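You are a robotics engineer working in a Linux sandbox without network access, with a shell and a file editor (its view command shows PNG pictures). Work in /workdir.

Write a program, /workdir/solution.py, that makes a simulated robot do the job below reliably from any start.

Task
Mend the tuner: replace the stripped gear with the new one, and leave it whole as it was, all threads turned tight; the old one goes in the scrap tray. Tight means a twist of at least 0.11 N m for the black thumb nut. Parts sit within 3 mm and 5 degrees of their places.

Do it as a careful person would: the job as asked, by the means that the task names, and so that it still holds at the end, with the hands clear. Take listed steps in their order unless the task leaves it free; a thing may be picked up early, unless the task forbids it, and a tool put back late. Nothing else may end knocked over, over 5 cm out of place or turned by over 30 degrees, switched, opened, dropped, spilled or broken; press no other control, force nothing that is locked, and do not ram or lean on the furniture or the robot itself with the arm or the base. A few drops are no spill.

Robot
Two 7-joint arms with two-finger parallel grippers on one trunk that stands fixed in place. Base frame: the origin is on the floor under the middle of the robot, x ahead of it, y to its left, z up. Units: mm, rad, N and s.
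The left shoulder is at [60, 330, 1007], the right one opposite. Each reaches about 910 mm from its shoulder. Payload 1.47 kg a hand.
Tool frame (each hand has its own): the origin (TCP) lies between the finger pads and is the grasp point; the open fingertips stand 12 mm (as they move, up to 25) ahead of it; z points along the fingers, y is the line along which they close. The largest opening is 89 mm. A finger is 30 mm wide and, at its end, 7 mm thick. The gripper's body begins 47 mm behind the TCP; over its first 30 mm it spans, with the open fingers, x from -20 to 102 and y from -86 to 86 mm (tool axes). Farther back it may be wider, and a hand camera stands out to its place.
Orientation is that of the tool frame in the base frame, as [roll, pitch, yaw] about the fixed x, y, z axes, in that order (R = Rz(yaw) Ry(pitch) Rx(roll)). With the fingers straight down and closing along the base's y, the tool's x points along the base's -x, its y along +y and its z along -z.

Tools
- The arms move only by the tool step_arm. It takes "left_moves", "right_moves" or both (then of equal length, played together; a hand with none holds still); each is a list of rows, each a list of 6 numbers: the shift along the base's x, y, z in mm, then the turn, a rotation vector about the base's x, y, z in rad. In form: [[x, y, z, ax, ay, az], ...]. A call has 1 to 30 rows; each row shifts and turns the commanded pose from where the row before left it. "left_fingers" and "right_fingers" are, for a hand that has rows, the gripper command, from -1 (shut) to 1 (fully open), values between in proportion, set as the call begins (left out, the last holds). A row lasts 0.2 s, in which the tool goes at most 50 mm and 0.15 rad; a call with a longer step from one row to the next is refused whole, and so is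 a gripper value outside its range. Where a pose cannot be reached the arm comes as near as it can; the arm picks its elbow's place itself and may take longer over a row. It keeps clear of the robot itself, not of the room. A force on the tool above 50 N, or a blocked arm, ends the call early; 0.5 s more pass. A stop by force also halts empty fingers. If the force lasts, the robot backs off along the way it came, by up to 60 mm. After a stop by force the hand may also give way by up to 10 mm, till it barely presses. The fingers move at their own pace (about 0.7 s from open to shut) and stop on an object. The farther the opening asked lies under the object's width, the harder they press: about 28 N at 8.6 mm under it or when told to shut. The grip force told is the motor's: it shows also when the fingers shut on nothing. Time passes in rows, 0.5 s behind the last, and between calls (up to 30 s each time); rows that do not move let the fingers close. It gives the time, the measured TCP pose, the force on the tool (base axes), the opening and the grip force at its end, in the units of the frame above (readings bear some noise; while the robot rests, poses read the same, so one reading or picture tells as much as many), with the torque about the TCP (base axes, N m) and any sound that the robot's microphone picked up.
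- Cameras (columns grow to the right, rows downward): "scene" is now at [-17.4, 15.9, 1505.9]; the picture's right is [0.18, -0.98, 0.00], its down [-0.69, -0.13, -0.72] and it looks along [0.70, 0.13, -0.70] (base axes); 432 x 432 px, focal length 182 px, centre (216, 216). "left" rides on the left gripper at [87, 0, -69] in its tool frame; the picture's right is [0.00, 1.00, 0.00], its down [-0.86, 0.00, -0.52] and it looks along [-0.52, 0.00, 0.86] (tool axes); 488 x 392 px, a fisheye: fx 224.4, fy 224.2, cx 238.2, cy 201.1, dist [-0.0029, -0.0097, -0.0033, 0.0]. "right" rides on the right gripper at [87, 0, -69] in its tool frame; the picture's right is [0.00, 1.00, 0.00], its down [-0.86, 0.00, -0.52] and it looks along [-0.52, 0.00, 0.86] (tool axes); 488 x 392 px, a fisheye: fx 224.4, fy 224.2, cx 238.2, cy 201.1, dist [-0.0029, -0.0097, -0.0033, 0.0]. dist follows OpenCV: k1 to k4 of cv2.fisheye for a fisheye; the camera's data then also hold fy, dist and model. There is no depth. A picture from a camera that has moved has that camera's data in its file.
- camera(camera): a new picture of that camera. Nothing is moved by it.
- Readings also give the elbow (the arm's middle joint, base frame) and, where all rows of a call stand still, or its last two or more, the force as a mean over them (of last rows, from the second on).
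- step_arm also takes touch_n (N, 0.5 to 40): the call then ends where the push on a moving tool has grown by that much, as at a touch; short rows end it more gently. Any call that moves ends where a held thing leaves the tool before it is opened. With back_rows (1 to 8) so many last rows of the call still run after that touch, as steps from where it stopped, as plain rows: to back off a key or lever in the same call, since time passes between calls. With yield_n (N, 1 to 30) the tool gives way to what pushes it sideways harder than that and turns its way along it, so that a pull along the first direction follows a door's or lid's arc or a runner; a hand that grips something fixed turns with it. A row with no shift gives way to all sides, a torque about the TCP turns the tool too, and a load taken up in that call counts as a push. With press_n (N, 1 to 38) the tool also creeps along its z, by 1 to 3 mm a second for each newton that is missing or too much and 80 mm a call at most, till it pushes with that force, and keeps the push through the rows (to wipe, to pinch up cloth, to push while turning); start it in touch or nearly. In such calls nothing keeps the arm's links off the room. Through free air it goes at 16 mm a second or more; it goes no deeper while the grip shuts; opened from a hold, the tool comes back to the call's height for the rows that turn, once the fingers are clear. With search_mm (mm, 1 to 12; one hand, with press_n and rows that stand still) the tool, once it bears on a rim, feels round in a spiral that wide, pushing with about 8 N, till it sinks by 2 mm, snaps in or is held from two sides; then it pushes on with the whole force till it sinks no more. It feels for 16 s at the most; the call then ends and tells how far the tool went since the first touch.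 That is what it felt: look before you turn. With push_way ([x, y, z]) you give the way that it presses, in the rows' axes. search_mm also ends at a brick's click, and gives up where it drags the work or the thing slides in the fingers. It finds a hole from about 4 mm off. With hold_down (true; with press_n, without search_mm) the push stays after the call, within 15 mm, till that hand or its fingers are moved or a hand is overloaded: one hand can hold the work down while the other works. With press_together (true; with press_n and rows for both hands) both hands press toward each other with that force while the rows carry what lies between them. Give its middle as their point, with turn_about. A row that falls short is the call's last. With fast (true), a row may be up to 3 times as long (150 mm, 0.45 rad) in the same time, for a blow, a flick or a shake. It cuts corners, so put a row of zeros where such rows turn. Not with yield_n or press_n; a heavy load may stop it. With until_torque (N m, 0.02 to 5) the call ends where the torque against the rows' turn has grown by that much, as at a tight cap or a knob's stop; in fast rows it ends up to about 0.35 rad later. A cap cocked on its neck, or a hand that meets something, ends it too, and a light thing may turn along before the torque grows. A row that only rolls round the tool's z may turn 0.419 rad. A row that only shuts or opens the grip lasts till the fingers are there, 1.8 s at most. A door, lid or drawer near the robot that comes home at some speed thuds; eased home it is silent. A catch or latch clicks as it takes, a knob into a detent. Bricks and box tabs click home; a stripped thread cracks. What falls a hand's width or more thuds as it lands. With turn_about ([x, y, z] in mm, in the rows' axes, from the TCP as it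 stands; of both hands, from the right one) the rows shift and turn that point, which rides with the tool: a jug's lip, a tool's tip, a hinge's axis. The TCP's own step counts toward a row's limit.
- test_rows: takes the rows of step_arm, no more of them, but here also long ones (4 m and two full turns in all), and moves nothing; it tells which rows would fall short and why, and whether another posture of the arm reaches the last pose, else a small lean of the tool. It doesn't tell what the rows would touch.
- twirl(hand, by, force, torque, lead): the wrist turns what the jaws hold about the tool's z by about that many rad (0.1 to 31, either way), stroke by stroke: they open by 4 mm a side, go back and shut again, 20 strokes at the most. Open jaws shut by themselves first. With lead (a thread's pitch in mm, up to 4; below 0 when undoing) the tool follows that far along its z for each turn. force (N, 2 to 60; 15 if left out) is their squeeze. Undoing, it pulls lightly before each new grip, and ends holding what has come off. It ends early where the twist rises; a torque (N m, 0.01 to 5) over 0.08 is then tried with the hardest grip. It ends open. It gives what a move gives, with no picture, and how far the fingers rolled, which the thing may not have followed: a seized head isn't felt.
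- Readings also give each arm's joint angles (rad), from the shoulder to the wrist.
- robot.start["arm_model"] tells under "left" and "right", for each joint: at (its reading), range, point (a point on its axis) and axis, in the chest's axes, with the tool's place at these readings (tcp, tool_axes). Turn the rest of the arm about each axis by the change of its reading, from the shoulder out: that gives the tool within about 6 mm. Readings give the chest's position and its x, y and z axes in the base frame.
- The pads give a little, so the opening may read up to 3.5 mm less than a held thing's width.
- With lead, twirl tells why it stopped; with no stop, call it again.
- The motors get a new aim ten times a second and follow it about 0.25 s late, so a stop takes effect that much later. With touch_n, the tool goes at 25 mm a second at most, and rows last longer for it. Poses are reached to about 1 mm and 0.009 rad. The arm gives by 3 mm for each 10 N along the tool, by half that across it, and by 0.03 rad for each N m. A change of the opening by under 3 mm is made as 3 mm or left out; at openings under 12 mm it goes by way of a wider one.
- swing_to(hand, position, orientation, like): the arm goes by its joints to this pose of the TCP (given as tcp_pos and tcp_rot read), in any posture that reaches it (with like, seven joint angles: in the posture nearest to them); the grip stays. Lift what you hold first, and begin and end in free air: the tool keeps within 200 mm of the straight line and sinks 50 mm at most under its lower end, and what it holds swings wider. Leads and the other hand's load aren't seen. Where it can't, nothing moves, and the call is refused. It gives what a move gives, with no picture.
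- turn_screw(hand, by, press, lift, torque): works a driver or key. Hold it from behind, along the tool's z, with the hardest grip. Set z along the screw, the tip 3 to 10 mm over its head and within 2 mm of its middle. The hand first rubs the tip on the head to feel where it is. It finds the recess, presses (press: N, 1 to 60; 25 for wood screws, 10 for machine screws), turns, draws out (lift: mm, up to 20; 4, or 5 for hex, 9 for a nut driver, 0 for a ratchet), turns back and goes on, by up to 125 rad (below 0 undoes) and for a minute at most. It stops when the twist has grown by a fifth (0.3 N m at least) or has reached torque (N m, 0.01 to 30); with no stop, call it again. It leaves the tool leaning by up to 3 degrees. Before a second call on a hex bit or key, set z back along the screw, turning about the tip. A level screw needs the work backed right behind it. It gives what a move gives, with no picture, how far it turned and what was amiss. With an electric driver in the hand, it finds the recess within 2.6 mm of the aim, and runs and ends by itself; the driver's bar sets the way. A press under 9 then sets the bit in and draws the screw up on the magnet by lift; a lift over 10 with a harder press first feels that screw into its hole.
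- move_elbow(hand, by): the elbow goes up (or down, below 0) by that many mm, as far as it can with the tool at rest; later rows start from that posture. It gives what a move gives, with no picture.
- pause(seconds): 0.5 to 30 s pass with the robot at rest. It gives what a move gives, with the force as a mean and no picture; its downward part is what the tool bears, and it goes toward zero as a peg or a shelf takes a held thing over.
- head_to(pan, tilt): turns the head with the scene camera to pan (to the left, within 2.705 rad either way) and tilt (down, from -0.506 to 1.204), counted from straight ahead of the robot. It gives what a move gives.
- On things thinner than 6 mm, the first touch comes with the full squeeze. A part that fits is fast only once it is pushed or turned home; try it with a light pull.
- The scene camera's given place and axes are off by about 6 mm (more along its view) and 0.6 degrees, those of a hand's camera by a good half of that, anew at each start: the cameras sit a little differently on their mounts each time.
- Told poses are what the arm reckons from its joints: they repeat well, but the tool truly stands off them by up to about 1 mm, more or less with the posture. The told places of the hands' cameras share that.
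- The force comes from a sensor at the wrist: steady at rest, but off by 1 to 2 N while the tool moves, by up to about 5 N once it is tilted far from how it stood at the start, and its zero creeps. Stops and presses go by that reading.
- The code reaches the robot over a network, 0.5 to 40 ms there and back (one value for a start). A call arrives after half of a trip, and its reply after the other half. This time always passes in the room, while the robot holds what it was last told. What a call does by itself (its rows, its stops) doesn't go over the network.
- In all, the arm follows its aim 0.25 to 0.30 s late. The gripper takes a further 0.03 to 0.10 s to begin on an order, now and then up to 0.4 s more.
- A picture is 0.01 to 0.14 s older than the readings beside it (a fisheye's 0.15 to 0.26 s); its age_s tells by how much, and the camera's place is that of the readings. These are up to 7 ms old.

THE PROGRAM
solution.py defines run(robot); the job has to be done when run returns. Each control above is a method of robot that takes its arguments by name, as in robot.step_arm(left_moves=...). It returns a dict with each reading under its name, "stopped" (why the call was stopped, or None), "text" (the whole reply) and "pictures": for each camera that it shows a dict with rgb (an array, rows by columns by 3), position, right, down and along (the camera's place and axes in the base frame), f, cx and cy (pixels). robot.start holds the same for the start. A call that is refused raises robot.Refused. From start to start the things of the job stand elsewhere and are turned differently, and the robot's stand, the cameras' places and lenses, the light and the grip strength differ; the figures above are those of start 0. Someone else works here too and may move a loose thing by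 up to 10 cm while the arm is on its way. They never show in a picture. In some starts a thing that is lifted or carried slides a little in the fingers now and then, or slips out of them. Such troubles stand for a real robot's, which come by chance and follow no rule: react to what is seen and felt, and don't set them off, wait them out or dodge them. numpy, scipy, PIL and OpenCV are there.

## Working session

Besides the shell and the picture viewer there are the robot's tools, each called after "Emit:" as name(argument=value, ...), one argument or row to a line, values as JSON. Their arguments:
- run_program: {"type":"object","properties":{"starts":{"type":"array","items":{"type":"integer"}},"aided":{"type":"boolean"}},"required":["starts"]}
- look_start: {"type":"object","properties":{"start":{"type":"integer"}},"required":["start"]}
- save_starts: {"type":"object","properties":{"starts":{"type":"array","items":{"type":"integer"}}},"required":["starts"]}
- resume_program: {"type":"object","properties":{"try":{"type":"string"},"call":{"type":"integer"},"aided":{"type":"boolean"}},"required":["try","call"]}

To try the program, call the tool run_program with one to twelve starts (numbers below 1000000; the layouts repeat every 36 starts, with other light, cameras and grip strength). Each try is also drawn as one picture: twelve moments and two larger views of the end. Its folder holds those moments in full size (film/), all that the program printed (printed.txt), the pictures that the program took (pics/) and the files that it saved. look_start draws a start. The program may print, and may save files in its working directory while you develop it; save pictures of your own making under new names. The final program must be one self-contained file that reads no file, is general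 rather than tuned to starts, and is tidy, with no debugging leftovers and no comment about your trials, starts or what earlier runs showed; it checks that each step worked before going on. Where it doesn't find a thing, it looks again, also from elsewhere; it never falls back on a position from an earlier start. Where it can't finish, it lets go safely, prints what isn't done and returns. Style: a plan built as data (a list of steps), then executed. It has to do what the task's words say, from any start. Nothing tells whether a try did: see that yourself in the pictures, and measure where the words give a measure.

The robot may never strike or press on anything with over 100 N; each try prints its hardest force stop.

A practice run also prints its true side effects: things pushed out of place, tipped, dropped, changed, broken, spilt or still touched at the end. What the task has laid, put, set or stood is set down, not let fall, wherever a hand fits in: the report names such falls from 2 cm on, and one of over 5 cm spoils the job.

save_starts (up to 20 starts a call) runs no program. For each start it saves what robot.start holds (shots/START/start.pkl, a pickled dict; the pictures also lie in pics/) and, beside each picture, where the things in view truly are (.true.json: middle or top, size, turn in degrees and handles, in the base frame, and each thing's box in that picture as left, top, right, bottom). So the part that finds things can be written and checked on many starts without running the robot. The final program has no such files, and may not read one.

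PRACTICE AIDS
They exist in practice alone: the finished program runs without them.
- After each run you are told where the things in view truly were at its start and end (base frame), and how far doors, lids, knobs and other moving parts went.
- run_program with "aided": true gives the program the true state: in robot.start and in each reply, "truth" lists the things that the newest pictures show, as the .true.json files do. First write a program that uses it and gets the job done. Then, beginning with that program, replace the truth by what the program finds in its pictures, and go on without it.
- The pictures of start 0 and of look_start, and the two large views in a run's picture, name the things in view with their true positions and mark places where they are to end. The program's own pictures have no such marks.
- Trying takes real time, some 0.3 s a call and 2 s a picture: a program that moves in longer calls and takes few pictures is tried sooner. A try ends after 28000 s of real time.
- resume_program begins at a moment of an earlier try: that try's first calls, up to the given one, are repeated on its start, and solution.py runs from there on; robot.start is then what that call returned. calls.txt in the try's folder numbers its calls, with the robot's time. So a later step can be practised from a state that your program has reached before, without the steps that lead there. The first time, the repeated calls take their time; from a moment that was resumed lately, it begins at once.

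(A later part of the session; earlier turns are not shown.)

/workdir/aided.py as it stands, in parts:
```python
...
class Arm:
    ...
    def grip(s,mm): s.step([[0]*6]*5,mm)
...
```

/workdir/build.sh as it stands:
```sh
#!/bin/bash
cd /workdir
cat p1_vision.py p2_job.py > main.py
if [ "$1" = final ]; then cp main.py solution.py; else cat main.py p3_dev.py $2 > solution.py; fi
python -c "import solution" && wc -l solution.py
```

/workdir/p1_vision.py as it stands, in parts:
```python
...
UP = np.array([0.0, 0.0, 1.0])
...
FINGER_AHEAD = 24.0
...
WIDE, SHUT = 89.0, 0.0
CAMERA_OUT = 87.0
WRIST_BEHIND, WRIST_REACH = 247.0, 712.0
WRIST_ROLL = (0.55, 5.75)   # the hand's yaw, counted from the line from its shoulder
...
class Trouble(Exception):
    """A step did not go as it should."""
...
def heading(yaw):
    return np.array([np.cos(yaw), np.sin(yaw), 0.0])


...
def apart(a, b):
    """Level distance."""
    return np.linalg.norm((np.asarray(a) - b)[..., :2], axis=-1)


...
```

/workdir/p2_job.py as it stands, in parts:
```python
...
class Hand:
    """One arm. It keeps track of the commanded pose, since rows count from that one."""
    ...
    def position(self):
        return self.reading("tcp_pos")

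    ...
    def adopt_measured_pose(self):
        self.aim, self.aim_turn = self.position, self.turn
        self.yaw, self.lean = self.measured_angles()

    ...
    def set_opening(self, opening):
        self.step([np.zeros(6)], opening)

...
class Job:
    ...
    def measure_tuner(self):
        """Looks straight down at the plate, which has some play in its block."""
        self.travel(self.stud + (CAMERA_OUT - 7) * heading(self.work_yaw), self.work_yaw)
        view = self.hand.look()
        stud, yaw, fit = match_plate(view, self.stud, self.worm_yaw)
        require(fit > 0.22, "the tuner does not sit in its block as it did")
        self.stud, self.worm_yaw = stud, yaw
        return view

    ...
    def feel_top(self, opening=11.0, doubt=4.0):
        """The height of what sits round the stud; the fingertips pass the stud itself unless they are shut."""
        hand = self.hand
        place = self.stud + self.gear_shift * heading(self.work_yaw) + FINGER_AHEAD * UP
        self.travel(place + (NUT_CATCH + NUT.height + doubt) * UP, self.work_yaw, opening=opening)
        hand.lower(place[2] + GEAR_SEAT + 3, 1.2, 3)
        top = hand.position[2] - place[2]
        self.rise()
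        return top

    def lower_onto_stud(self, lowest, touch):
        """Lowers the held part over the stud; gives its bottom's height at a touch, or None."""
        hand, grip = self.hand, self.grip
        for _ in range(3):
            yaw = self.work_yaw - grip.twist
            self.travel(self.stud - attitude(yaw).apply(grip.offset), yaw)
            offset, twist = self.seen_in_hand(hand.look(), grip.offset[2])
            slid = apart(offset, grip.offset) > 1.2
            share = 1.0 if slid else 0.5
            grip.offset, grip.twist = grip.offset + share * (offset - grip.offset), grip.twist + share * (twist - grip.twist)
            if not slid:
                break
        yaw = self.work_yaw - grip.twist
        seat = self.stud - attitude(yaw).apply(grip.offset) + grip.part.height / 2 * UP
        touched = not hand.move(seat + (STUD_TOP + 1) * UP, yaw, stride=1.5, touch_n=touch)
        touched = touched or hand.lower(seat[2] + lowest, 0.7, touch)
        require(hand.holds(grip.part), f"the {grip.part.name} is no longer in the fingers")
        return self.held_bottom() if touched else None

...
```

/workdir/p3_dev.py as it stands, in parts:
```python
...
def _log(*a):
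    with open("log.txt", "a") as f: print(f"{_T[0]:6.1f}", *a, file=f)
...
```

Emit:
run_program(
  starts=[15,21,23,25,28,32,37,38],
  aided=true,
)

```text
start 15: the program ran to its end; ended at 395 s after 229 calls; force stops 0; side effects: none; picture: runs/036_start15/film.png
truly, at the start (base frame, mm): new gear middle [441.0, -150.0, 865.0], turned -119.0 degrees; black thumb nut middle [530.0, -78.0, 914.0], turned -135.0 degrees; stripped gear middle [530.0, -78.0, 905.0], turned -135.0 degrees; scrap tray inside top [634.0, 45.0, 864.0], turned -132.0 degrees; drill switch middle [646.0, -307.0, 1249.0], turned to -12.0 degrees (shut -12.0, open 12.0); open gear tuner middle [506.0, -66.0, 893.0], turned -135.0 degrees; drill quill middle [686.0, -346.0, 1210.0], slid to -0.0 (shut 0.0, open 60.0); drill chuck middle [686.0, -346.0, 1137.0], turned to 0.0 degrees (shut 0.0, open 360.0); maple chip middle [495.0, -368.0, 864.0], turned -158.0 degrees; scrap tray middle [634.0, 45.0, 871.0], turned -132.0 degrees
truly, at the end (base frame, mm): new gear middle [530.0, -77.0, 905.0], turned -137.0 degrees; black thumb nut middle [530.0, -77.0, 914.0], turned -21.0 degrees; stripped gear middle [634.0, 44.0, 869.0], turned -147.0 degrees; scrap tray inside top [634.0, 45.0, 864.0], turned -132.0 degrees; open gear tuner middle [506.0, -65.0, 893.0], turned -136.0 degrees; drill switch middle [646.0, -307.0, 1249.0], turned to -12.0 degrees (shut -12.0, open 12.0); maple chip middle [495.0, -368.0, 864.0], turned -158.0 degrees; drill chuck middle [686.0, -346.0, 1137.0], turned to 0.0 degrees (shut 0.0, open 360.0); drill quill middle [686.0, -346.0, 1210.0], slid to -0.0 (shut 0.0, open 60.0); drill feed lever middle [634.0, -409.0,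 1306.0], turned to -0.0 degrees (shut 0.0, open 100.0); walnut chip middle [672.0, -155.0, 865.0], turned -146.0 degrees
truly, parts that move: drill switch turns from -12 (shut) to 12 (open) degrees: -12 at the start, -12 to -12 on the way, -12 at the end; drill quill slides from 0 (shut) to 60 (open) mm: -0 at the start, -0 to -0 on the way, -0 at the end; drill chuck turns from 0 (shut) to 360 (open) degrees: 0 at the start, 0 to 0 on the way, 0 at the end; drill feed lever turns from 0 (shut) to 100 (open) degrees: -0 at the start, -0 to -0 on the way, -0 at the end; beige wood slides from 0 (shut) to 15 (open) mm: 0 at the start, 0 to 0 on the way, 0 at the end; beige wood slides from 0 (shut) to 4 (open) mm: 0 at the start, 0 to 0 on the way, 0 at the end
The tuner is mended.
t=395 real=429

start 21: the program ran to its end; ended at 421 s after 232 calls; force stops 0; side effects: none; picture: runs/036_start21/film.png
truly, at the start (base frame, mm): new gear middle [451.0, -61.0, 865.0], turned -72.0 degrees; black thumb nut middle [636.0, 28.0, 914.0], turned -135.0 degrees; stripped gear middle [636.0, 28.0, 905.0], turned -135.0 degrees; scrap tray inside top [558.0, -107.0, 864.0], turned 177.0 degrees; open gear tuner middle [612.0, 40.0, 893.0], turned -135.0 degrees; drill switch middle [752.0, -201.0, 1249.0], turned to -12.0 degrees (shut -12.0, open 12.0); scrap tray middle [558.0, -107.0, 871.0], turned 177.0 degrees
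truly, at the end (base frame, mm): new gear middle [636.0, 28.0, 905.0], turned -47.0 degrees; black thumb nut middle [636.0, 29.0, 914.0], turned -4.0 degrees; stripped gear middle [558.0, -106.0, 869.0], turned 139.0 degrees; scrap tray inside top [558.0, -107.0, 864.0], turned 177.0 degrees; open gear tuner middle [612.0, 41.0, 893.0], turned -136.0 degrees; maple chip middle [601.0, -262.0, 864.0], turned -158.0 degrees
truly, parts that move: drill switch turns from -12 (shut) to 12 (open) degrees: -12 at the start, -12 to -12 on the way, -12 at the end; drill feed lever turns from 0 (shut) to 100 (open) degrees: -0 at the start, -0 to -0 on the way, -0 at the end; drill chuck turns from 0 (shut) to 360 (open) degrees: 0 at the start, 0 to 0 on the way, 0 at the end; drill quill slides from 0 (shut) to 60 (open) mm: -0 at the start, -0 to -0 on the way, -0 at the end; beige wood slides from 0 (shut) to 15 (open) mm: 0 at the start, 0 to 0 on the way, 0 at the end; beige wood slides from 0 (shut) to 4 (open) mm: 0 at the start, 0 to 0 on the way, 0 at the end
The tuner is mended.
t=421 real=463

start 23: the program ran to its end; ended at 484 s after 284 calls; force stops 0; side effects: none; picture: runs/036_start23/film.png
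truly, at the start (base frame, mm): new gear middle [527.0, -220.0, 865.0], turned 148.0 degrees; black thumb nut middle [601.0, -78.0, 914.0], turned -135.0 degrees; stripped gear middle [601.0, -78.0, 905.0], turned -135.0 degrees; scrap tray inside top [716.0, 22.0, 864.0], turned -156.0 degrees; open gear tuner middle [577.0, -66.0, 893.0], turned -135.0 degrees; drill feed lever middle [705.0, -409.0, 1306.0], turned to -0.0 degrees (shut 0.0, open 100.0); drill quill middle [757.0, -346.0, 1210.0], slid to -0.0 (shut 0.0, open 60.0)
truly, at the end (base frame, mm): new gear middle [601.0, -78.0, 905.0], turned 134.0 degrees; black thumb nut middle [601.0, -78.0, 914.0], turned -59.0 degrees; stripped gear middle [716.0, 22.0, 869.0], turned -153.0 degrees; scrap tray inside top [716.0, 22.0, 864.0], turned -156.0 degrees; open gear tuner middle [577.0, -65.0, 893.0], turned -136.0 degrees; maple chip middle [566.0, -368.0, 864.0], turned -158.0 degrees; drill switch middle [717.0, -307.0, 1249.0], turned to -12.0 degrees (shut -12.0, open 12.0); drill chuck middle [757.0, -346.0, 1137.0], turned to 0.0 degrees (shut 0.0, open 360.0); drill quill middle [757.0, -346.0, 1210.0], slid to -0.0 (shut 0.0, open 60.0); drill feed lever middle [705.0, -409.0, 1306.0], turned to -0.0 degrees (shut 0.0, open 100.0)
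truly, parts that move: drill feed lever turns from 0 (shut) to 100 (open) degrees: -0 at the start, -0 to -0 on the way, -0 at the end; drill quill slides from 0 (shut) to 60 (open) mm: -0 at the start, -0 to -0 on the way, -0 at the end; drill chuck turns from 0 (shut) to 360 (open) degrees: 0 at the start, 0 to 0 on the way, 0 at the end; drill switch turns from -12 (shut) to 12 (open) degrees: -12 at the start, -12 to -12 on the way, -12 at the end; beige wood slides from 0 (shut) to 15 (open) mm: 0 at the start, 0 to 0 on the way, 0 at the end; beige wood slides from 0 (shut) to 4 (open) mm: 0 at the start, 0 to 0 on the way, 0 at the end
seat the new gear: the part slipped out of the fingers
The tuner is mended.
t=484 real=528

start 25: the program ran to its end; ended at 433 s after 235 calls; force stops 0; side effects: none; picture: runs/036_start25/film.png
truly, at the start (base frame, mm): new gear middle [600.0, -66.0, 865.0], turned 8.0 degrees; black thumb nut middle [636.0, 28.0, 914.0], turned -135.0 degrees; stripped gear middle [636.0, 28.0, 905.0], turned -135.0 degrees; scrap tray inside top [733.0, 109.0, 864.0], turned -148.0 degrees; drill switch middle [752.0, -201.0, 1249.0], turned to -12.0 degrees (shut -12.0, open 12.0); open gear tuner middle [612.0, 40.0, 893.0], turned -135.0 degrees; maple chip middle [601.0, -262.0, 864.0], turned -158.0 degrees; drill feed lever middle [740.0, -303.0, 1306.0], turned to -0.0 degrees (shut 0.0, open 100.0)
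truly, at the end (base frame, mm): new gear middle [636.0, 29.0, 905.0], turned 43.0 degrees; black thumb nut middle [636.0, 29.0, 914.0], turned -4.0 degrees; stripped gear middle [733.0, 110.0, 869.0], turned 161.0 degrees; scrap tray inside top [733.0, 109.0, 864.0], turned -148.0 degrees; open gear tuner middle [612.0, 41.0, 893.0], turned -136.0 degrees; maple chip middle [601.0, -262.0, 864.0], turned -158.0 degrees
truly, parts that move: drill switch turns from -12 (shut) to 12 (open) degrees: -12 at the start, -12 to -12 on the way, -12 at the end; drill feed lever turns from 0 (shut) to 100 (open) degrees: -0 at the start, -0 to -0 on the way, -0 at the end; drill chuck turns from 0 (shut) to 360 (open) degrees: 0 at the start, 0 to 0 on the way, 0 at the end; drill quill slides from 0 (shut) to 60 (open) mm: -0 at the start, -0 to -0 on the way, -0 at the end; beige wood slides from 0 (shut) to 15 (open) mm: 0 at the start, 0 to 0 on the way, 0 at the end; beige wood slides from 0 (shut) to 4 (open) mm: 0 at the start, 0 to 0 on the way, 0 at the end
The tuner is mended.
t=433 real=499

start 28: the program ran to its end; ended at 452 s after 277 calls; force stops 0; side effects: none; picture: runs/036_start28/film.png
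truly, at the start (base frame, mm): new gear middle [370.0, 4.0, 865.0], turned 81.0 degrees; black thumb nut middle [495.0, 28.0, 914.0], turned -135.0 degrees; stripped gear middle [495.0, 28.0, 905.0], turned -135.0 degrees; scrap tray inside top [632.0, 135.0, 864.0], turned -124.0 degrees; drill switch middle [611.0, -201.0, 1249.0], turned to -12.0 degrees (shut -12.0, open 12.0); drill quill middle [651.0, -240.0, 1210.0], slid to -0.0 (shut 0.0, open 60.0); drill feed lever middle [599.0, -303.0, 1306.0], turned to -0.0 degrees (shut 0.0, open 100.0); drill chuck middle [651.0, -240.0, 1137.0], turned to 0.0 degrees (shut 0.0, open 360.0); open gear tuner middle [471.0, 40.0, 893.0], turned -135.0 degrees; maple chip middle [460.0, -262.0, 864.0], turned -158.0 degrees; scrap tray middle [632.0, 135.0, 871.0], turned -124.0 degrees; walnut chip middle [636.0, -49.0, 865.0], turned -146.0 degrees
truly, at the end (base frame, mm): new gear middle [494.0, 29.0, 905.0], turned 44.0 degrees; black thumb nut middle [494.0, 29.0, 914.0], turned 35.0 degrees; stripped gear middle [631.0, 135.0, 869.0], turned 167.0 degrees; scrap tray inside top [632.0, 135.0, 864.0], turned -124.0 degrees; open gear tuner middle [470.0, 41.0, 893.0], turned -136.0 degrees; drill feed lever middle [599.0, -303.0, 1306.0], turned to -0.0 degrees (shut 0.0, open 100.0); maple chip middle [460.0, -262.0, 864.0], turned -158.0 degrees; drill switch middle [611.0, -201.0, 1249.0], turned to -12.0 degrees (shut -12.0, open 12.0); drill chuck middle [651.0, -240.0, 1137.0], turned to 0.0 degrees (shut 0.0, open 360.0); scrap tray middle [632.0, 135.0, 871.0], turned -124.0 degrees; drill quill middle [651.0, -240.0, 1210.0], slid to -0.0 (shut 0.0, open 60.0)
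truly, parts that move: drill switch turns from -12 (shut) to 12 (open) degrees: -12 at the start, -12 to -12 on the way, -12 at the end; drill quill slides from 0 (shut) to 60 (open) mm: -0 at the start, -0 to -0 on the way, -0 at the end; drill feed lever turns from 0 (shut) to 100 (open) degrees: -0 at the start, -0 to -0 on the way, -0 at the end; drill chuck turns from 0 (shut) to 360 (open) degrees: 0 at the start, 0 to 0 on the way, 0 at the end; beige wood slides from 0 (shut) to 15 (open) mm: 0 at the start, 0 to 0 on the way, 0 at the end; beige wood slides from 0 (shut) to 4 (open) mm: 0 at the start, 0 to 0 on the way, 0 at the end
put the stripped gear in the scrap tray: the part slipped out of the fingers
The tuner is mended.
t=452 real=514

start 32: the program ran to its end; ended at 421 s after 234 calls; force stops 0; side effects: none; picture: runs/036_start32/film.png
truly, at the start (base frame, mm): new gear middle [410.0, 88.0, 865.0], turned 87.0 degrees; black thumb nut middle [566.0, 99.0, 914.0], turned -135.0 degrees; stripped gear middle [566.0, 99.0, 905.0], turned -135.0 degrees; scrap tray inside top [457.0, -32.0, 864.0], turned 72.0 degrees; open gear tuner middle [541.0, 111.0, 893.0], turned -135.0 degrees; scrap tray middle [457.0, -32.0, 871.0], turned 72.0 degrees; drill feed lever middle [670.0, -232.0, 1306.0], turned to -0.0 degrees (shut 0.0, open 100.0); drill chuck middle [721.0, -170.0, 1137.0], turned to 0.0 degrees (shut 0.0, open 360.0); maple chip middle [530.0, -191.0, 864.0], turned -158.0 degrees
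truly, at the end (base frame, mm): new gear middle [566.0, 99.0, 905.0], turned 44.0 degrees; black thumb nut middle [566.0, 99.0, 914.0], turned -3.0 degrees; stripped gear middle [457.0, -33.0, 869.0], turned 137.0 degrees; scrap tray inside top [457.0, -32.0, 864.0], turned 72.0 degrees; open gear tuner middle [542.0, 111.0, 893.0], turned -136.0 degrees; scrap tray middle [457.0, -32.0, 871.0], turned 72.0 degrees; maple chip middle [530.0, -191.0, 864.0], turned -158.0 degrees; drill feed lever middle [670.0, -232.0, 1306.0], turned to -0.0 degrees (shut 0.0, open 100.0)
truly, parts that move: drill feed lever turns from 0 (shut) to 100 (open) degrees: -0 at the start, -0 to -0 on the way, -0 at the end; drill chuck turns from 0 (shut) to 360 (open) degrees: 0 at the start, 0 to 0 on the way, 0 at the end; drill quill slides from 0 (shut) to 60 (open) mm: -0 at the start, -0 to -0 on the way, -0 at the end; drill switch turns from -12 (shut) to 12 (open) degrees: -12 at the start, -12 to -12 on the way, -12 at the end; beige wood slides from 0 (shut) to 15 (open) mm: 0 at the start, 0 to 0 on the way, 0 at the end; beige wood slides from 0 (shut) to 4 (open) mm: 0 at the start, 0 to 0 on the way, 0 at the end
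The tuner is mended.
t=421 real=465

start 37: the program ran to its end; ended at 428 s after 249 calls; force stops 0; side effects: none; picture: runs/036_start37/film.png
truly, at the start (base frame, mm): new gear middle [566.0, -227.0, 865.0], turned 173.0 degrees; black thumb nut middle [566.0, -42.0, 914.0], turned -135.0 degrees; stripped gear middle [566.0, -42.0, 905.0], turned -135.0 degrees; scrap tray inside top [686.0, 102.0, 864.0], turned -134.0 degrees; open gear tuner middle [541.0, -30.0, 893.0], turned -135.0 degrees; drill feed lever middle [670.0, -373.0, 1306.0], turned to -0.0 degrees (shut 0.0, open 100.0); drill quill middle [721.0, -311.0, 1210.0], slid to -0.0 (shut 0.0, open 60.0); drill chuck middle [721.0, -311.0, 1137.0], turned to 0.0 degrees (shut 0.0, open 360.0); maple chip middle [530.0, -332.0, 864.0], turned -158.0 degrees
truly, at the end (base frame, mm): new gear middle [566.0, -43.0, 905.0], turned 134.0 degrees; black thumb nut middle [566.0, -43.0, 914.0], turned -37.0 degrees; stripped gear middle [686.0, 102.0, 869.0], turned -145.0 degrees; scrap tray inside top [686.0, 102.0, 864.0], turned -134.0 degrees; drill switch middle [682.0, -271.0, 1249.0], turned to -12.0 degrees (shut -12.0, open 12.0); open gear tuner middle [542.0, -30.0, 893.0], turned -136.0 degrees; maple chip middle [530.0, -332.0, 864.0], turned -158.0 degrees; drill chuck middle [721.0, -311.0, 1137.0], turned to 0.0 degrees (shut 0.0, open 360.0); drill quill middle [721.0, -311.0, 1210.0], slid to -0.0 (shut 0.0, open 60.0); drill feed lever middle [670.0, -373.0, 1306.0], turned to -0.0 degrees (shut 0.0, open 100.0); walnut chip middle [707.0, -120.0, 865.0], turned -146.0 degrees
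truly, parts that move: drill feed lever turns from 0 (shut) to 100 (open) degrees: -0 at the start, -0 to -0 on the way, -0 at the end; drill quill slides from 0 (shut) to 60 (open) mm: -0 at the start, -0 to -0 on the way, -0 at the end; drill chuck turns from 0 (shut) to 360 (open) degrees: 0 at the start, 0 to 0 on the way, 0 at the end; drill switch turns from -12 (shut) to 12 (open) degrees: -12 at the start, -12 to -12 on the way, -12 at the end; beige wood slides from 0 (shut) to 15 (open) mm: 0 at the start, 0 to 0 on the way, 0 at the end; beige wood slides from 0 (shut) to 4 (open) mm: 0 at the start, 0 to 0 on the way, 0 at the end
seat the new gear: the new gear has moved
The tuner is mended.
t=428 real=487

start 38: the program ran to its end; ended at 526 s after 303 calls; force stops 0; side effects: none; picture: runs/036_start38/film.png
truly, at the start (base frame, mm): new gear middle [495.0, -159.0, 865.0], turned 2.0 degrees; black thumb nut middle [601.0, -7.0, 914.0], turned -135.0 degrees; stripped gear middle [601.0, -7.0, 905.0], turned -135.0 degrees; scrap tray inside top [691.0, 100.0, 864.0], turned -103.0 degrees; open gear tuner middle [577.0, 5.0, 893.0], turned -135.0 degrees; maple chip middle [566.0, -297.0, 864.0], turned -158.0 degrees; drill chuck middle [757.0, -276.0, 1137.0], turned to 0.0 degrees (shut 0.0, open 360.0); drill feed lever middle [705.0, -338.0, 1306.0], turned to -0.0 degrees (shut 0.0, open 100.0)
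truly, at the end (base frame, mm): new gear middle [601.0, -7.0, 905.0], turned -46.0 degrees; black thumb nut middle [601.0, -7.0, 914.0], turned -4.0 degrees; stripped gear middle [690.0, 99.0, 869.0], turned 160.0 degrees; scrap tray inside top [691.0, 100.0, 864.0], turned -103.0 degrees; open gear tuner middle [577.0, 5.0, 893.0], turned -136.0 degrees; maple chip middle [566.0, -297.0, 864.0], turned -158.0 degrees; scrap tray middle [691.0, 100.0, 871.0], turned -103.0 degrees; drill feed lever middle [705.0, -338.0, 1306.0], turned to -0.0 degrees (shut 0.0, open 100.0)
truly, parts that move: drill chuck turns from 0 (shut) to 360 (open) degrees: 0 at the start, 0 to 0 on the way, 0 at the end; drill feed lever turns from 0 (shut) to 100 (open) degrees: -0 at the start, -0 to -0 on the way, -0 at the end; drill switch turns from -12 (shut) to 12 (open) degrees: -12 at the start, -12 to -12 on the way, -12 at the end; drill quill slides from 0 (shut) to 60 (open) mm: -0 at the start, -0 to -0 on the way, -0 at the end; beige wood slides from 0 (shut) to 15 (open) mm: 0 at the start, 0 to 0 on the way, 0 at the end; beige wood slides from 0 (shut) to 4 (open) mm: 0 at the start, 0 to 0 on the way, 0 at the end
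seat the new gear: the part slipped out of the fingers
seat the new gear: the new gear lay upside down, so it was turned over
The tuner is mended.
t=526 real=570
```

```bash
cd /workdir && cat > sumlog.py <<'E'
import sys,glob,re
for d in sorted(sum([glob.glob(f'runs/{a}_*') for a in sys.argv[1:]],[])):
    L=open(d+'/log.txt').read().split('\n')
    g=lambda k:[l for l in L if k in l]
    i=max([k for k,l in enumerate(L) if '==== screw' in l] or [0])
    tw=[l.split()[-1][1:4] for l in L[i:] if ' twist ' in l and 'undone' in l]
    un=[l.split()[4] for l in L[i:] if ' twist ' in l and 'undone' in l][:1]
    print(d[5:], 'tops',[l.split()[-1][:4] for l in g('feel_top')], 'low',[l.split()[-1][:4] for l in g('lower_onto_stud')if '->' in l],'hole',[l.split()[-1][:4] for l in g('feel_for_hole')],'hub',[l.split()[2] for l in g('HUB')],'tw',un,len(tw),' '.join(tw[-3:]),'SHORT',len(g('SHORT')),'views',len(g('_look2')))
    for l in g('TROUBLE'): print('     ',l[:150])
E
python sumlog.py 036 | tr -d "'"
```

```text
036_start15 tops [51.5, 57.8, 50.6, 63.1, 58.6] low [47.9, 55.1] hole [40.1] hub [0.101] tw [0.25] 9 .12 .14 .16 SHORT 0 views 35
036_start21 tops [53.4, 58.2, 50.8, 63.4, 58.8] low [47.1, 55.9] hole [39.8] hub [0.063] tw [0.04] 9 .12 .14 .17 SHORT 0 views 36
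036_start23 tops [51.5, 58.0, 43.9, 50.5, 63.1, 58.7] low [47.3, 54.6] hole [39.3] hub [0.099, 0.080] tw [0.21] 24 .11 .14 .17 SHORT 1 views 46
       238.2 TROUBLE the part slipped out of the fingers @ fit_new_gear/lower_onto_stud/travel/go/_mv2/move/<genexpr>/step
036_start25 tops [60.1, 58.1, 50.9, 63.3, 58.8] low [47.4, 59.2] hole [39.6, 57.1] hub [0.079] tw [0.15] 11 .13 .13 .16 SHORT 0 views 36
036_start28 tops [56.0, 58.0, 50.7, 50.9, 63.2, 58.9] low [47.4, 54.7] hole [39.9] hub [0.107] tw [0.35] 9 .15 .14 .16 SHORT 0 views 37
       233.4 TROUBLE the part slipped out of the fingers @ take_old_gear/take_from_stud/take/rise/_mv2/move/<genexpr>/step
036_start32 tops [57.3, 58.0, 50.7, 63.5, 58.9] low [47.5, 54.4] hole [40.0] hub [0.072] tw [0.06] 9 .14 .15 .17 SHORT 0 views 35
036_start37 tops [54.1, 58.1, 50.8, 63.4, 58.8] low [47.7, 54.4] hole [39.9] hub [0.093] tw [0.09] 9 .13 .15 .17 SHORT 0 views 41
       236.0 TROUBLE the new gear has moved @ take_new_gear/fetch/pick_up/take/close_on
036_start38 tops [54.4, 57.8, 50.5, 63.1, 58.6] low [48.3, 54.5] hole [39.8] hub [0.118, 0.005, 0.116] tw [0.20] 10 .14 .15 .16 SHORT 0 views 54
       242.0 TROUBLE the part slipped out of the fingers @ fit_new_gear/lower_onto_stud/travel/go/_mv2/move/<genexpr>/step
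       342.1 TROUBLE the new gear lay upside down, so it was turned over @ check_hub_is_up
```

```bash
cd /workdir && python dig.py runs/036_start25 "==== screw" | cut -c1-220 | head -24; grep SHORT runs/036_start23/log.txt;  python dig.py runs/036_start23 "==== seat" "==== screw" | cut -c1-200 | grep -v "fit_flat"
```

```text
 276.2 #152 ==== screw the thumb nut on tight
 279.7 find_part (v29, v30) thumb nut -> [605.92 110.83 863.5 ] yaw 2.1 fit 0.85]
 279.7 choose_grip thumb nut [605.92 110.83 863.5 ] yaw 2.1 fit 0.85] (v29, v30) -> (3.81, 0.00, 0.00, True)
 284.8 fit_flat (v31) thumb nut -> [606.11 110.9 863.5 ] yaw -1.9 fit 0.87]
 288.1 #162 v32 take tcp [606.4 111.1 884.9] yaw 3.8 open 17.6 q [ 0.4 -0.0 0.0] HELD [-0.3 -0.1 20.9 ] tilt 0 twist 43.8
 288.1 fit_flat (v32) thumb nut -> [606.6 111.13 863.5 ] yaw -1.5 fit 0.74]
 288.1 seen_in_hand v32 21.40 -> ([ 0.22 0.13 21.4 ], -0.00)
 291.8 #165 v33 lower_onto_stud tcp [635.2 28.2 950.1] yaw 3.9 open 17.3 q [ 0.5 -0.0 0.0] HELD [-0.3 -0.0 23.1 ] tilt 0 twist 44.9 {nut: ([635, 28, 927], 0, 0)}
 291.8 fit_flat (v33) thumb nut -> [637.71 30.1 928.7 ] yaw -2.4 fit 0.60]
 291.8 seen_in_hand v33 21.40 -> ([ 3.08 0.42 21.41], 0.00)
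 293.2 #167 v34 lower_onto_stud tcp [633.1 26.7 949. ] yaw 3.9 open 17.3 q [ 0.5 -0.0 0.0] HELD [-0.6 0.4 23. ] tilt 0 twist 44.9 {nut: ([633, 26, 926], 0, 0)}
 293.2 fit_flat (v34) thumb nut -> [635.43 28.05 927.6 ] yaw 0.2 fit 0.57]
 293.2 seen_in_hand v34 21.41 -> ([ 2.56 0.68 21.41], -0.00)
 295.9 #168 STOP the force on the tool ([633.4, 26.8, 944.1], [0.3, 0.0, 0.9], [0.0, 0.02, 0.0])
 295.9 lower_onto_stud 52.0 2 -> 59.2
 303.4 #169 STOP it sank and bears again, or is held from two sides; the commanded pose is now t ([635.1, 28.8, 942.0], [0.1, -0.8, 1.8], [0.08, 0.04, 0.0])
 303.4 #169 TEXT the left tool went since the first touch: [1.5, 2.2, -2.0]
 303.4 feel_for_hole 4 2.5 -> 57.1
 312.7 #174 v35 measure_tuner tcp [578.5 -27.1 950.1] yaw 3.9 open 29.5 q [0.6 0. 0. ] {new: ([636, 29, 905], 44, 0), nut: ([636, 29, 918], -143, 0), tuner: ([612, 41, 893], -136, 0)}
 312.7 match_plate -> ([635.28 28.53 859.5 ], -2.38, 0.36)
 316.3 #176 STOP the force on the tool ([638.2, 32.6, 946.8], [0.2, 0.1, 0.5], [-0.01, 0.03, 0.0])
 317.5 feel_top -> 63.3
 317.5 fit_flat (v35) thumb nut -> [635.94 29.03 918.8 ] yaw -1.0 fit 0.84]
 317.5 nut_is_on_thread -> True
 320.1 SHORT [605.4  -74.7  950.48] got [606.2 -78.2 946.2] yaw -2.35 -> -2.35 got -2.36 lean -0.02 got -0.02 [ 0.2   0.5   0.31  1.45 -0.16  1.24 -0.26] [ 237.  -278.  1240.1]
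 214.4 #124 ==== seat the new gear
 217.5 match_plate -> ([600.52 -78.91 860.1 ], -2.36, 0.36)
 222.5 find_part (v22, v23) new gear -> [ 526.92 -219.9 865.1 ] yaw 56.5 fit 0.63]
 222.5 choose_grip new gear [ 526.92 -219.9 865.1 ] yaw 56.5 fit 0.63] (v22, v23) -> (-2.15, 0.00, -4.50, True)
 233.5 #136 v25 take tcp [ 529.4 -216.2 885.9] yaw -2.1 open 27.6 q [-0.0 0.2 -0.0] HELD [-4.5 0.0 20.8] tilt 0 twist 1.5
 233.5 seen_in_hand v25 20.79 -> ([-4.19 0.36 20.79], 0.02)
 236.0 #138 v26 check_hub_is_up tcp [ 529.6 -216.5 950.5] yaw -2.1 open 27.6 q [-0.0 0.2 -0.0] HELD [-4.3 -0.2 21.5 ] tilt 0 twist 1.6 {new: ([527, -220, 929], 148, 0)}
 236.0 seen_in_hand v26 20.79 -> ([-4.23 0.4 20.79], 0.02)
 236.0 HUB 0.09 true tilt 0
 238.2 #139 STOP the held thing left the tool; the commanded pose is now the measured one ([603.0, -76.2, 950.1], [0.1, -0.4, 0.2], [0.04, 0.01, 0.01])
 238.2 TROUBLE the part slipped out of the fingers @ fit_new_gear/lower_onto_stud/travel/go/_mv2/move/<genexpr>/step
 239.1 #140 ==== seat the new gear
 240.7 #142 v27 measure_tuner tcp [ 543.7 -136.1 949.6] yaw -2.3 open 12.0 q [ 0.0 0.3 -0.0] {new: ([572, -120, 873], 139, 0)}
 240.7 match_plate -> ([600.08 -79.34 860.1 ], -2.35, 0.36)
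 248.8 feel_top -> 43.9
 254.9 find_part (v30, v31) new gear -> [ 572.13 -120.3 873.57] yaw 48.0 fit 0.74]
 254.9 choose_grip new gear [ 572.13 -120.3 873.57] yaw 48.0 fit 0.74] (v30, v31) -> (-2.30, 0.00, 9.00, False)
 273.3 #163 STOP the force on the tool ([564.8, -3.5, 885.9], [-0.1, -0.1, 0.4], [-0.02, 0.01, 0.0])
 277.5 #167 v33 look_down_at tcp [503. -33.4 949.8] yaw -2.1 open 88.8 q [ 0.1 0.4 -0.1] {new: ([570, 3, 865], 139, 0)}
 279.1 find_part (v33, v34) new gear -> [570.32 2.7 865.1 ] yaw 48.3 fit 0.64]
 279.1 choose_grip new gear [570.32 2.7 865.1 ] yaw 48.3 fit 0.64] (v33, v34) -> (-2.30, 0.00, -4.50, True)
 287.8 #175 v36 take tcp [573. 6.8 886.2] yaw -2.3 open 27.6 q [ 0.3 0.3 -0.2] HELD [-4.9 0.2 21.1] tilt 0 twist 0.6
 287.8 seen_in_hand v36 21.08 -> ([-4.38 0.18 21.08], 0.00)
 290.2 #177 v37 check_hub_is_up tcp [573.2 6. 950.1] yaw -2.3 open 27.6 q [ 0.3 0.3 -0.1] HELD [-4.4 -0.3 21.0] tilt 0 twist 0.6 {new: ([570, 3, 929], 139, 0)}
 290.2 seen_in_hand v37 21.08 -> ([-4.48 0.08 21.08], -0.01)
 290.2 HUB 0.00 true tilt 0
 292.3 #179 v38 lower_onto_stud tcp [602.9 -76.1 950.2] yaw -2.3 open 27.6 q [ 0.1 0.3 -0.1] HELD [-4.0 -0.1 21.2] tilt 1 twist 0.3 {new: ([600, -79, 929], 135, 1)}
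 292.3 seen_in_hand v38 21.08 -> ([-4.14 0.14 21.08], -0.01)
 298.8 #181 STOP the force on the tool ([603.9, -75.2, 933.5], [0.8, 1.1, 0.9], [-0.01, -0.02, 0.01])
 298.8 lower_onto_stud 38.0 3 -> 47.3
 317.4 #182 TEXT the right tool went since the first touch: [1.6, 0.4, -0.7]
 317.4 feel_for_hole 6 3 -> 39.3
 320.1 SHORT [605.4 -74.7 950.4] got [606.2 -78.2 946.2] yaw -2.3 -> -2.3 got -2.3 lean -0.0 got -0.0 [ 0.2 0.5 0.3 1.4 -0.1 1.2 -0.2] [ 237. -278. 1240.1]
 322.8 #187 v39 measure_tuner tcp [ 544.3 -136. 950. ] yaw -2.3 open 39.2 q [ 0.0 0.3 -0.0] {new: ([601, -78, 905], 136, 0), tuner: ([577, -67, 893], -134, 0)}
 322.8 match_plate -> ([600.63 -79.17 860.1 ], -2.34, 0.40)
 328.3 #189 STOP the force on the tool ([604.1, -75.2, 934.6], [-0.2, 0.2, 0.8], [-0.03, -0.02, 0.02])
 329.6 feel_top -> 50.5
```

```bash
cd /workdir && for d in runs/036_* runs/025_* runs/030_*; do grep -B3 "feel_for_hole 6" $d/log.txt | grep -v "lower_onto\|STOP the force" | sed -E 's/the (left|right) tool went since the first touch//; s/; the commanded.*\(\[/ ([/' | cut -c1-130 | tr '\n' ' ' | sed -E 's/ +/ /g'; echo; done | cut -c1-260
```

```text
(no output)
```

```bash
cd /workdir && python - <<'E'
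import glob,re
for d in sorted(glob.glob('runs/036_*')+glob.glob('runs/025_*')+glob.glob('runs/030_*')):
    L=open(d+'/log.txt').read().split('\n')
    for i,l in enumerate(L):
        if 'feel_for_hole' in l:
            j=max(k for k in range(i) if 'lower_onto_stud' in L[k] or 'feel_for_hole' in L[k])
            mid=' '.join(re.sub(r'; the commanded.*?\(\[',' ([',x.split(' ',3)[-1] if 0 else x[7:]).replace('tool went since the first touch','') for x in L[j+1:i])
            print(d[5:], L[j].split()[-1][:4], f"dt {float(l.split()[0])-float(L[j].split()[0]):.0f}", l.split()[-1][:4], mid[:170])
E
```

```text
025_start14 47.0 dt 10 38.9 #145 STOP stopped in row 10 (left hand): it sank and bears again, or is held from two sides ([568.7, 31.9, 925.5], [-0.1, 1.2, 1.7], [-0.05, 0.07, -0.02]) #145 TEXT the l
025_start19 47.5 dt 3 40.1 #183 STOP stopped in row 10 (right hand): it sank and bears again, or is held from two sides ([640.3, 31.2, 925.8], [0.8, 0.2, 0.6], [0.1, 0.08, 0.01]) #183 TEXT the righ
025_start29 48.4 dt 6 44.4 #158 STOP stopped in row 10 (right hand): it sank and bears again, or is held from two sides ([534.7, -3.6, 930.1], [0.2, 0.3, -0.6], [-0.02, 0.02, 0.0]) #158 TEXT the ri
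025_start29 44.4 dt 9 39.5 #160 STOP stopped in row 10 (right hand): it sank and bears again, or is held from two sides ([533.7, -3.5, 925.3], [-0.2, 0.5, -0.4], [-0.02, 0.0, -0.01]) #160 TEXT the 
025_start33 56.5 dt 4 40.5 #211 STOP stopped in row 10 (right hand): it sank and bears again, or is held from two sides ([605.9, -4.1, 927.4], [-0.4, -0.3, 0.7], [0.06, 0.01, 0.0]) #211 TEXT the ri
025_start34 47.5 dt 3 40.1 #143 STOP stopped in row 10 (right hand): it sank and bears again, or is held from two sides ([604.4, -146.0, 926.3], [0.0, 0.2, 1.3], [0.06, -0.01, 0.0]) #143 TEXT the r
025_start34 57.1 dt 5 54.5 #166 STOP stopped in row 10 (right hand): it sank and bears again, or is held from two sides ([602.7, -148.0, 941.2], [-0.6, -0.3, 1.8], [0.02, -0.03, 0.0]) #166 TEXT the
025_start8 47.6 dt 10 39.0 #160 STOP stopped in row 10 (right hand): it sank and bears again, or is held from two sides ([640.6, -38.6, 924.4], [-0.8, 0.7, 0.8], [-0.04, 0.04, -0.01]) #160 TEXT the
030_start13 49.1 dt 4 40.0 #537 STOP stopped in row 10 (left hand): it sank and bears again, or is held from two sides ([497.8, 31.2, 925.7], [0.5, 0.6, 1.5], [-0.09, 0.03, -0.01]) #537 TEXT the le
030_start22 47.6 dt 3 39.9 #455 STOP stopped in row 10 (right hand): it sank and bears again, or is held from two sides ([568.6, -38.3, 926.3], [-0.7, -0.4, 0.5], [0.02, -0.04, 0.02]) #455 TEXT the
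030_start27 47.6 dt 3 40.0 #403 STOP stopped in row 10 (left hand): it sank and bears again, or is held from two sides ([498.3, 31.7, 926.5], [-0.8, 0.3, 0.8], [0.06, -0.16, -0.01]) #403 TEXT the l
030_start30 56.9 dt 7 47.4 #414 STOP stopped in row 10 (right hand): it sank and bears again, or is held from two sides ([603.7, -73.7, 932.2], [-0.2, -0.2, 0.1], [0.07, 0.02, -0.02]) #414 TEXT the
030_start30 47.4 dt 9 44.1 #416 STOP stopped in row 10 (right hand): it sank and bears again, or is held from two sides ([601.6, -73.7, 929.0], [0.1, -0.1, -0.3], [0.05, 0.06, -0.01]) #416 TEXT the
030_start30 44.1 dt 10 39.0 #418 STOP stopped in row 10 (right hand): it sank and bears again, or is held from two sides ([602.0, -73.6, 923.7], [0.5, -0.1, 0.7], [0.01, 0.01, -0.01]) #418 TEXT the 
036_start15 47.9 dt 3 40.1 #143 STOP stopped in row 10 (right hand): it sank and bears again, or is held from two sides ([532.4, -73.9, 926.3], [0.9, 0.8, 0.8], [-0.05, 0.02, -0.01]) #143 TEXT the 
036_start21 47.1 dt 3 39.8 #146 STOP stopped in row 10 (left hand): it sank and bears again, or is held from two sides ([639.3, 31.4, 925.2], [0.1, 0.9, 0.7], [-0.09, 0.0, 0.0]) #146 TEXT the left 
036_start23 47.3 dt 19 39.3 #182 TEXT the right : [1.6, 0.4, -0.7]
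036_start25 47.4 dt 14 39.6 #145 STOP stopped in row 10 (left hand): it sank and bears again, or is held from two sides ([639.8, 33.3, 925.2], [0.5, -0.9, 1.4], [0.06, 0.1, -0.01]) #145 TEXT the lef
036_start25 59.2 dt 8 57.1 #169 STOP stopped in row 10 (left hand): it sank and bears again, or is held from two sides ([635.1, 28.8, 942.0], [0.1, -0.8, 1.8], [0.08, 0.04, 0.0]) #169 TEXT the left
036_start28 47.4 dt 3 39.9 #191 STOP stopped in row 10 (left hand): it sank and bears again, or is held from two sides ([498.9, 31.1, 926.3], [0.5, 1.1, 0.5], [-0.07, -0.05, -0.01]) #191 TEXT the l
036_start32 47.5 dt 3 40.0 #145 STOP stopped in row 10 (left hand): it sank and bears again, or is held from two sides ([568.9, 101.7, 925.3], [-0.4, 1.0, 0.1], [0.01, -0.1, 0.0]) #145 TEXT the lef
036_start37 47.7 dt 3 39.9 #163 STOP stopped in row 10 (right hand): it sank and bears again, or is held from two sides ([568.8, -40.2, 925.4], [-0.3, -0.4, 0.8], [0.05, -0.01, 0.0]) #163 TEXT the 
036_start38 48.3 dt 3 39.8 #216 STOP stopped in row 10 (left hand): it sank and bears again, or is held from two sides ([603.5, -4.6, 926.0], [0.6, 0.7, -0.4], [0.01, -0.03, 0.0]) #216 TEXT the lef
```

```bash
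cd /workdir && python - <<'E'
import glob,re,numpy as np
for d in sorted(glob.glob('runs/0[123]*')):
    try: L=open(d+'/log.txt').read().split('\n')
    except: continue
    stud=None
    for i,l in enumerate(L):
        if 'match_plate ->' in l and stud is None: stud=np.array([float(x) for x in re.search(r'\[([^\]]*)\]',l).group(1).split()])
        if 'left the tool' in l and 'STOP' in l and stud is not None:
            p=np.array(eval(re.search(r'\((\[[^\]]*\])',l[l.index('left the tool'):]).group(1)))
            step=[x for x in L[:i] if '====' in x and 'clear' not in x][-1]
            k='old' if 'stripped' in step else 'new' if 'gear' in step else 'nut'
            for m in L[i:i+60]:
                r=re.search(k+r': \(\[(-?\d+), (-?\d+), (-?\d+)\], (-?\d+), (\d+)',m)
                if r:
                    q=np.array(r.groups()[:3],float); o=np.array([-.707,.707,0])
                    where=[x for x in L[i:i+4] if 'TROUBLE' in x]
                    print(d[5:],k,'z',round(p[2]-860),'moved',round(np.linalg.norm((q-p)[:2])),'out',round((p-stud)@o),'->',round((q-stud)@o),'z',q[2]-860,'tilt',r.group(5), re.sub(r'/(_mv2|move|<genexpr>|step|go)','',where[0].split('@')[1]) if where else ''); break
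E
```

```text
015_start3 nut z 91 moved 76 out -76 -> 0 z 58.0 tilt 0  park_nut/lay_on_bench/set_down/travel
020_start10 old z 111 moved 5 out 6 -> 5 z 10.0 tilt 22  scrap_old_gear/find_tray/look_down_at/travel
020_start10 old z 89 moved 9 out 4 -> 7 z 5.0 tilt 0  scrap_old_gear/take_old_gear/pick_up/take/rise
021_start10 new z 90 moved 4 out -1 -> 1 z 5.0 tilt 0  fit_new_gear/lower_onto_stud/measure_tuner/travel
022_start20 new z 82 moved 3 out -97 -> -95 z 5.0 tilt 0  take_new_gear/fetch/pick_up/take/rise
022_start8 old z 90 moved 59 out -22 -> -26 z 5.0 tilt 180  scrap_old_gear/travel
025_start19 old z 90 moved 49 out 29 -> 25 z 5.0 tilt 0  scrap_old_gear/travel
030_start18 old z 90 moved 2 out 0 -> 1 z 45.0 tilt 0  take_old_gear/take_from_stud/take/rise
030_start18 new z 93 moved 5 out -81 -> -78 z 5.0 tilt 0  f/fetch/pick_up/take/rise
030_start27 new z 91 moved 25 out -5 -> -17 z 5.0 tilt 180  f/turn_over/set_down/travel
030_start27 nut z 90 moved 2 out -95 -> -93 z 4.0 tilt 0  f/turn_over/set_down/travel
030_start27 nut z 105 moved 22 out -93 -> -88 z 4.0 tilt 0  f/turn_over/take/rise
030_start27 new z 90 moved 17 out -17 -> -1 z 5.0 tilt 180  take_new_gear/fetch/pick_up/take/rise
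030_start30 nut z 89 moved 5 out -79 -> -76 z 9.0 tilt 90  f/turn_over/set_down/travel
030_start30 nut z 87 moved 9 out -87 -> -83 z 4.0 tilt 180  f/turn_over/take/rise
030_start35 new z 108 moved 42 out -2 -> 4 z 5.0 tilt 180  check_hub_is_up/turn_over/take/rise
036_start23 new z 90 moved 54 out 0 -> -9 z 13.0 tilt 0  fit_new_gear/lower_onto_stud/travel
036_start28 old z 91 moved 170 out 0 -> -22 z 68.0 tilt 1  take_old_gear/take_from_stud/take/rise
036_start38 new z 90 moved 56 out -16 -> -22 z 5.0 tilt 180  fit_new_gear/lower_onto_stud/travel
```

```bash
cd /workdir && python - <<'E'
def sub(s, a, b):
    assert s.count(a) == 1, (s.count(a), a)
    return s.replace(a, b)
v = open('p1_vision.py').read()
v = sub(v, 'CAMERA_OUT = 87.0\n', 'CAMERA = np.array([87.0, 0.0, -69.0])       # in the tool frame\n')
open('p1_vision.py', 'w').write(v)
s = open('p2_job.py').read()
s = sub(s, '(CAMERA_OUT - 7)', '(CAMERA[0] - 7)')
s = sub(s, '''            slid = apart(offset, grip.offset) > 1.2
''', '''            slid = apart(offset, grip.offset) > 1.2
            if offset[0] > grip.offset[0] + 1.2:    # a part that sinks in the fingers seems to move toward the camera
                offset = CAMERA + (offset - CAMERA) * (grip.offset - CAMERA)[0] / (offset - CAMERA)[0]
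''')
s = sub(s, '''        place = self.stud + self.gear_shift * heading(self.work_yaw) + FINGER_AHEAD * UP
''', '''        place = self.stud + self.gear_shift * heading(self.work_yaw) + (FINGER_AHEAD + 0.06 * opening) * UP
''')
open('p2_job.py', 'w').write(s)
E
cat > x5.py <<'E'

import random
_DROPS = {}
_step = Hand.step
def _step2(s, rows, opening=None, **o):
    j = _JOB[0]; rows = np.array(rows, float)
    if j and j.grip and not o and opening is None and np.abs(rows[:, :3].sum(0)).max() > 12 and rows[:, 2].sum() > -5 and _DROPS.get(j.grip.part, 0) < 3 and random.random() < 0.4:
        _DROPS[j.grip.part] = _DROPS.get(j.grip.part, 0) + 1
        moving = rows[np.abs(rows).sum(1) > 0]; share = random.uniform(0.3, 1.0); fine = np.repeat(moving / 2, 2, axis=0); k = max(int(share * len(fine)), 1)
        _step(s, fine[:k][:30]); _step(s, list(fine[k:k + 2]) + [np.zeros(6)] * 2, s.opening + 8); s.adopt_measured_pose(); s.set_opening(SHUT)
        _log("STOP DROP left the tool (" + str(s.position.tolist()) + ")")
        raise Trouble("DROPPED " + j.grip.part.name)
    return _step(s, rows, opening, **o)
Hand.step = _step2
E
./build.sh dev x5.py
```

```text
1635 solution.py
```

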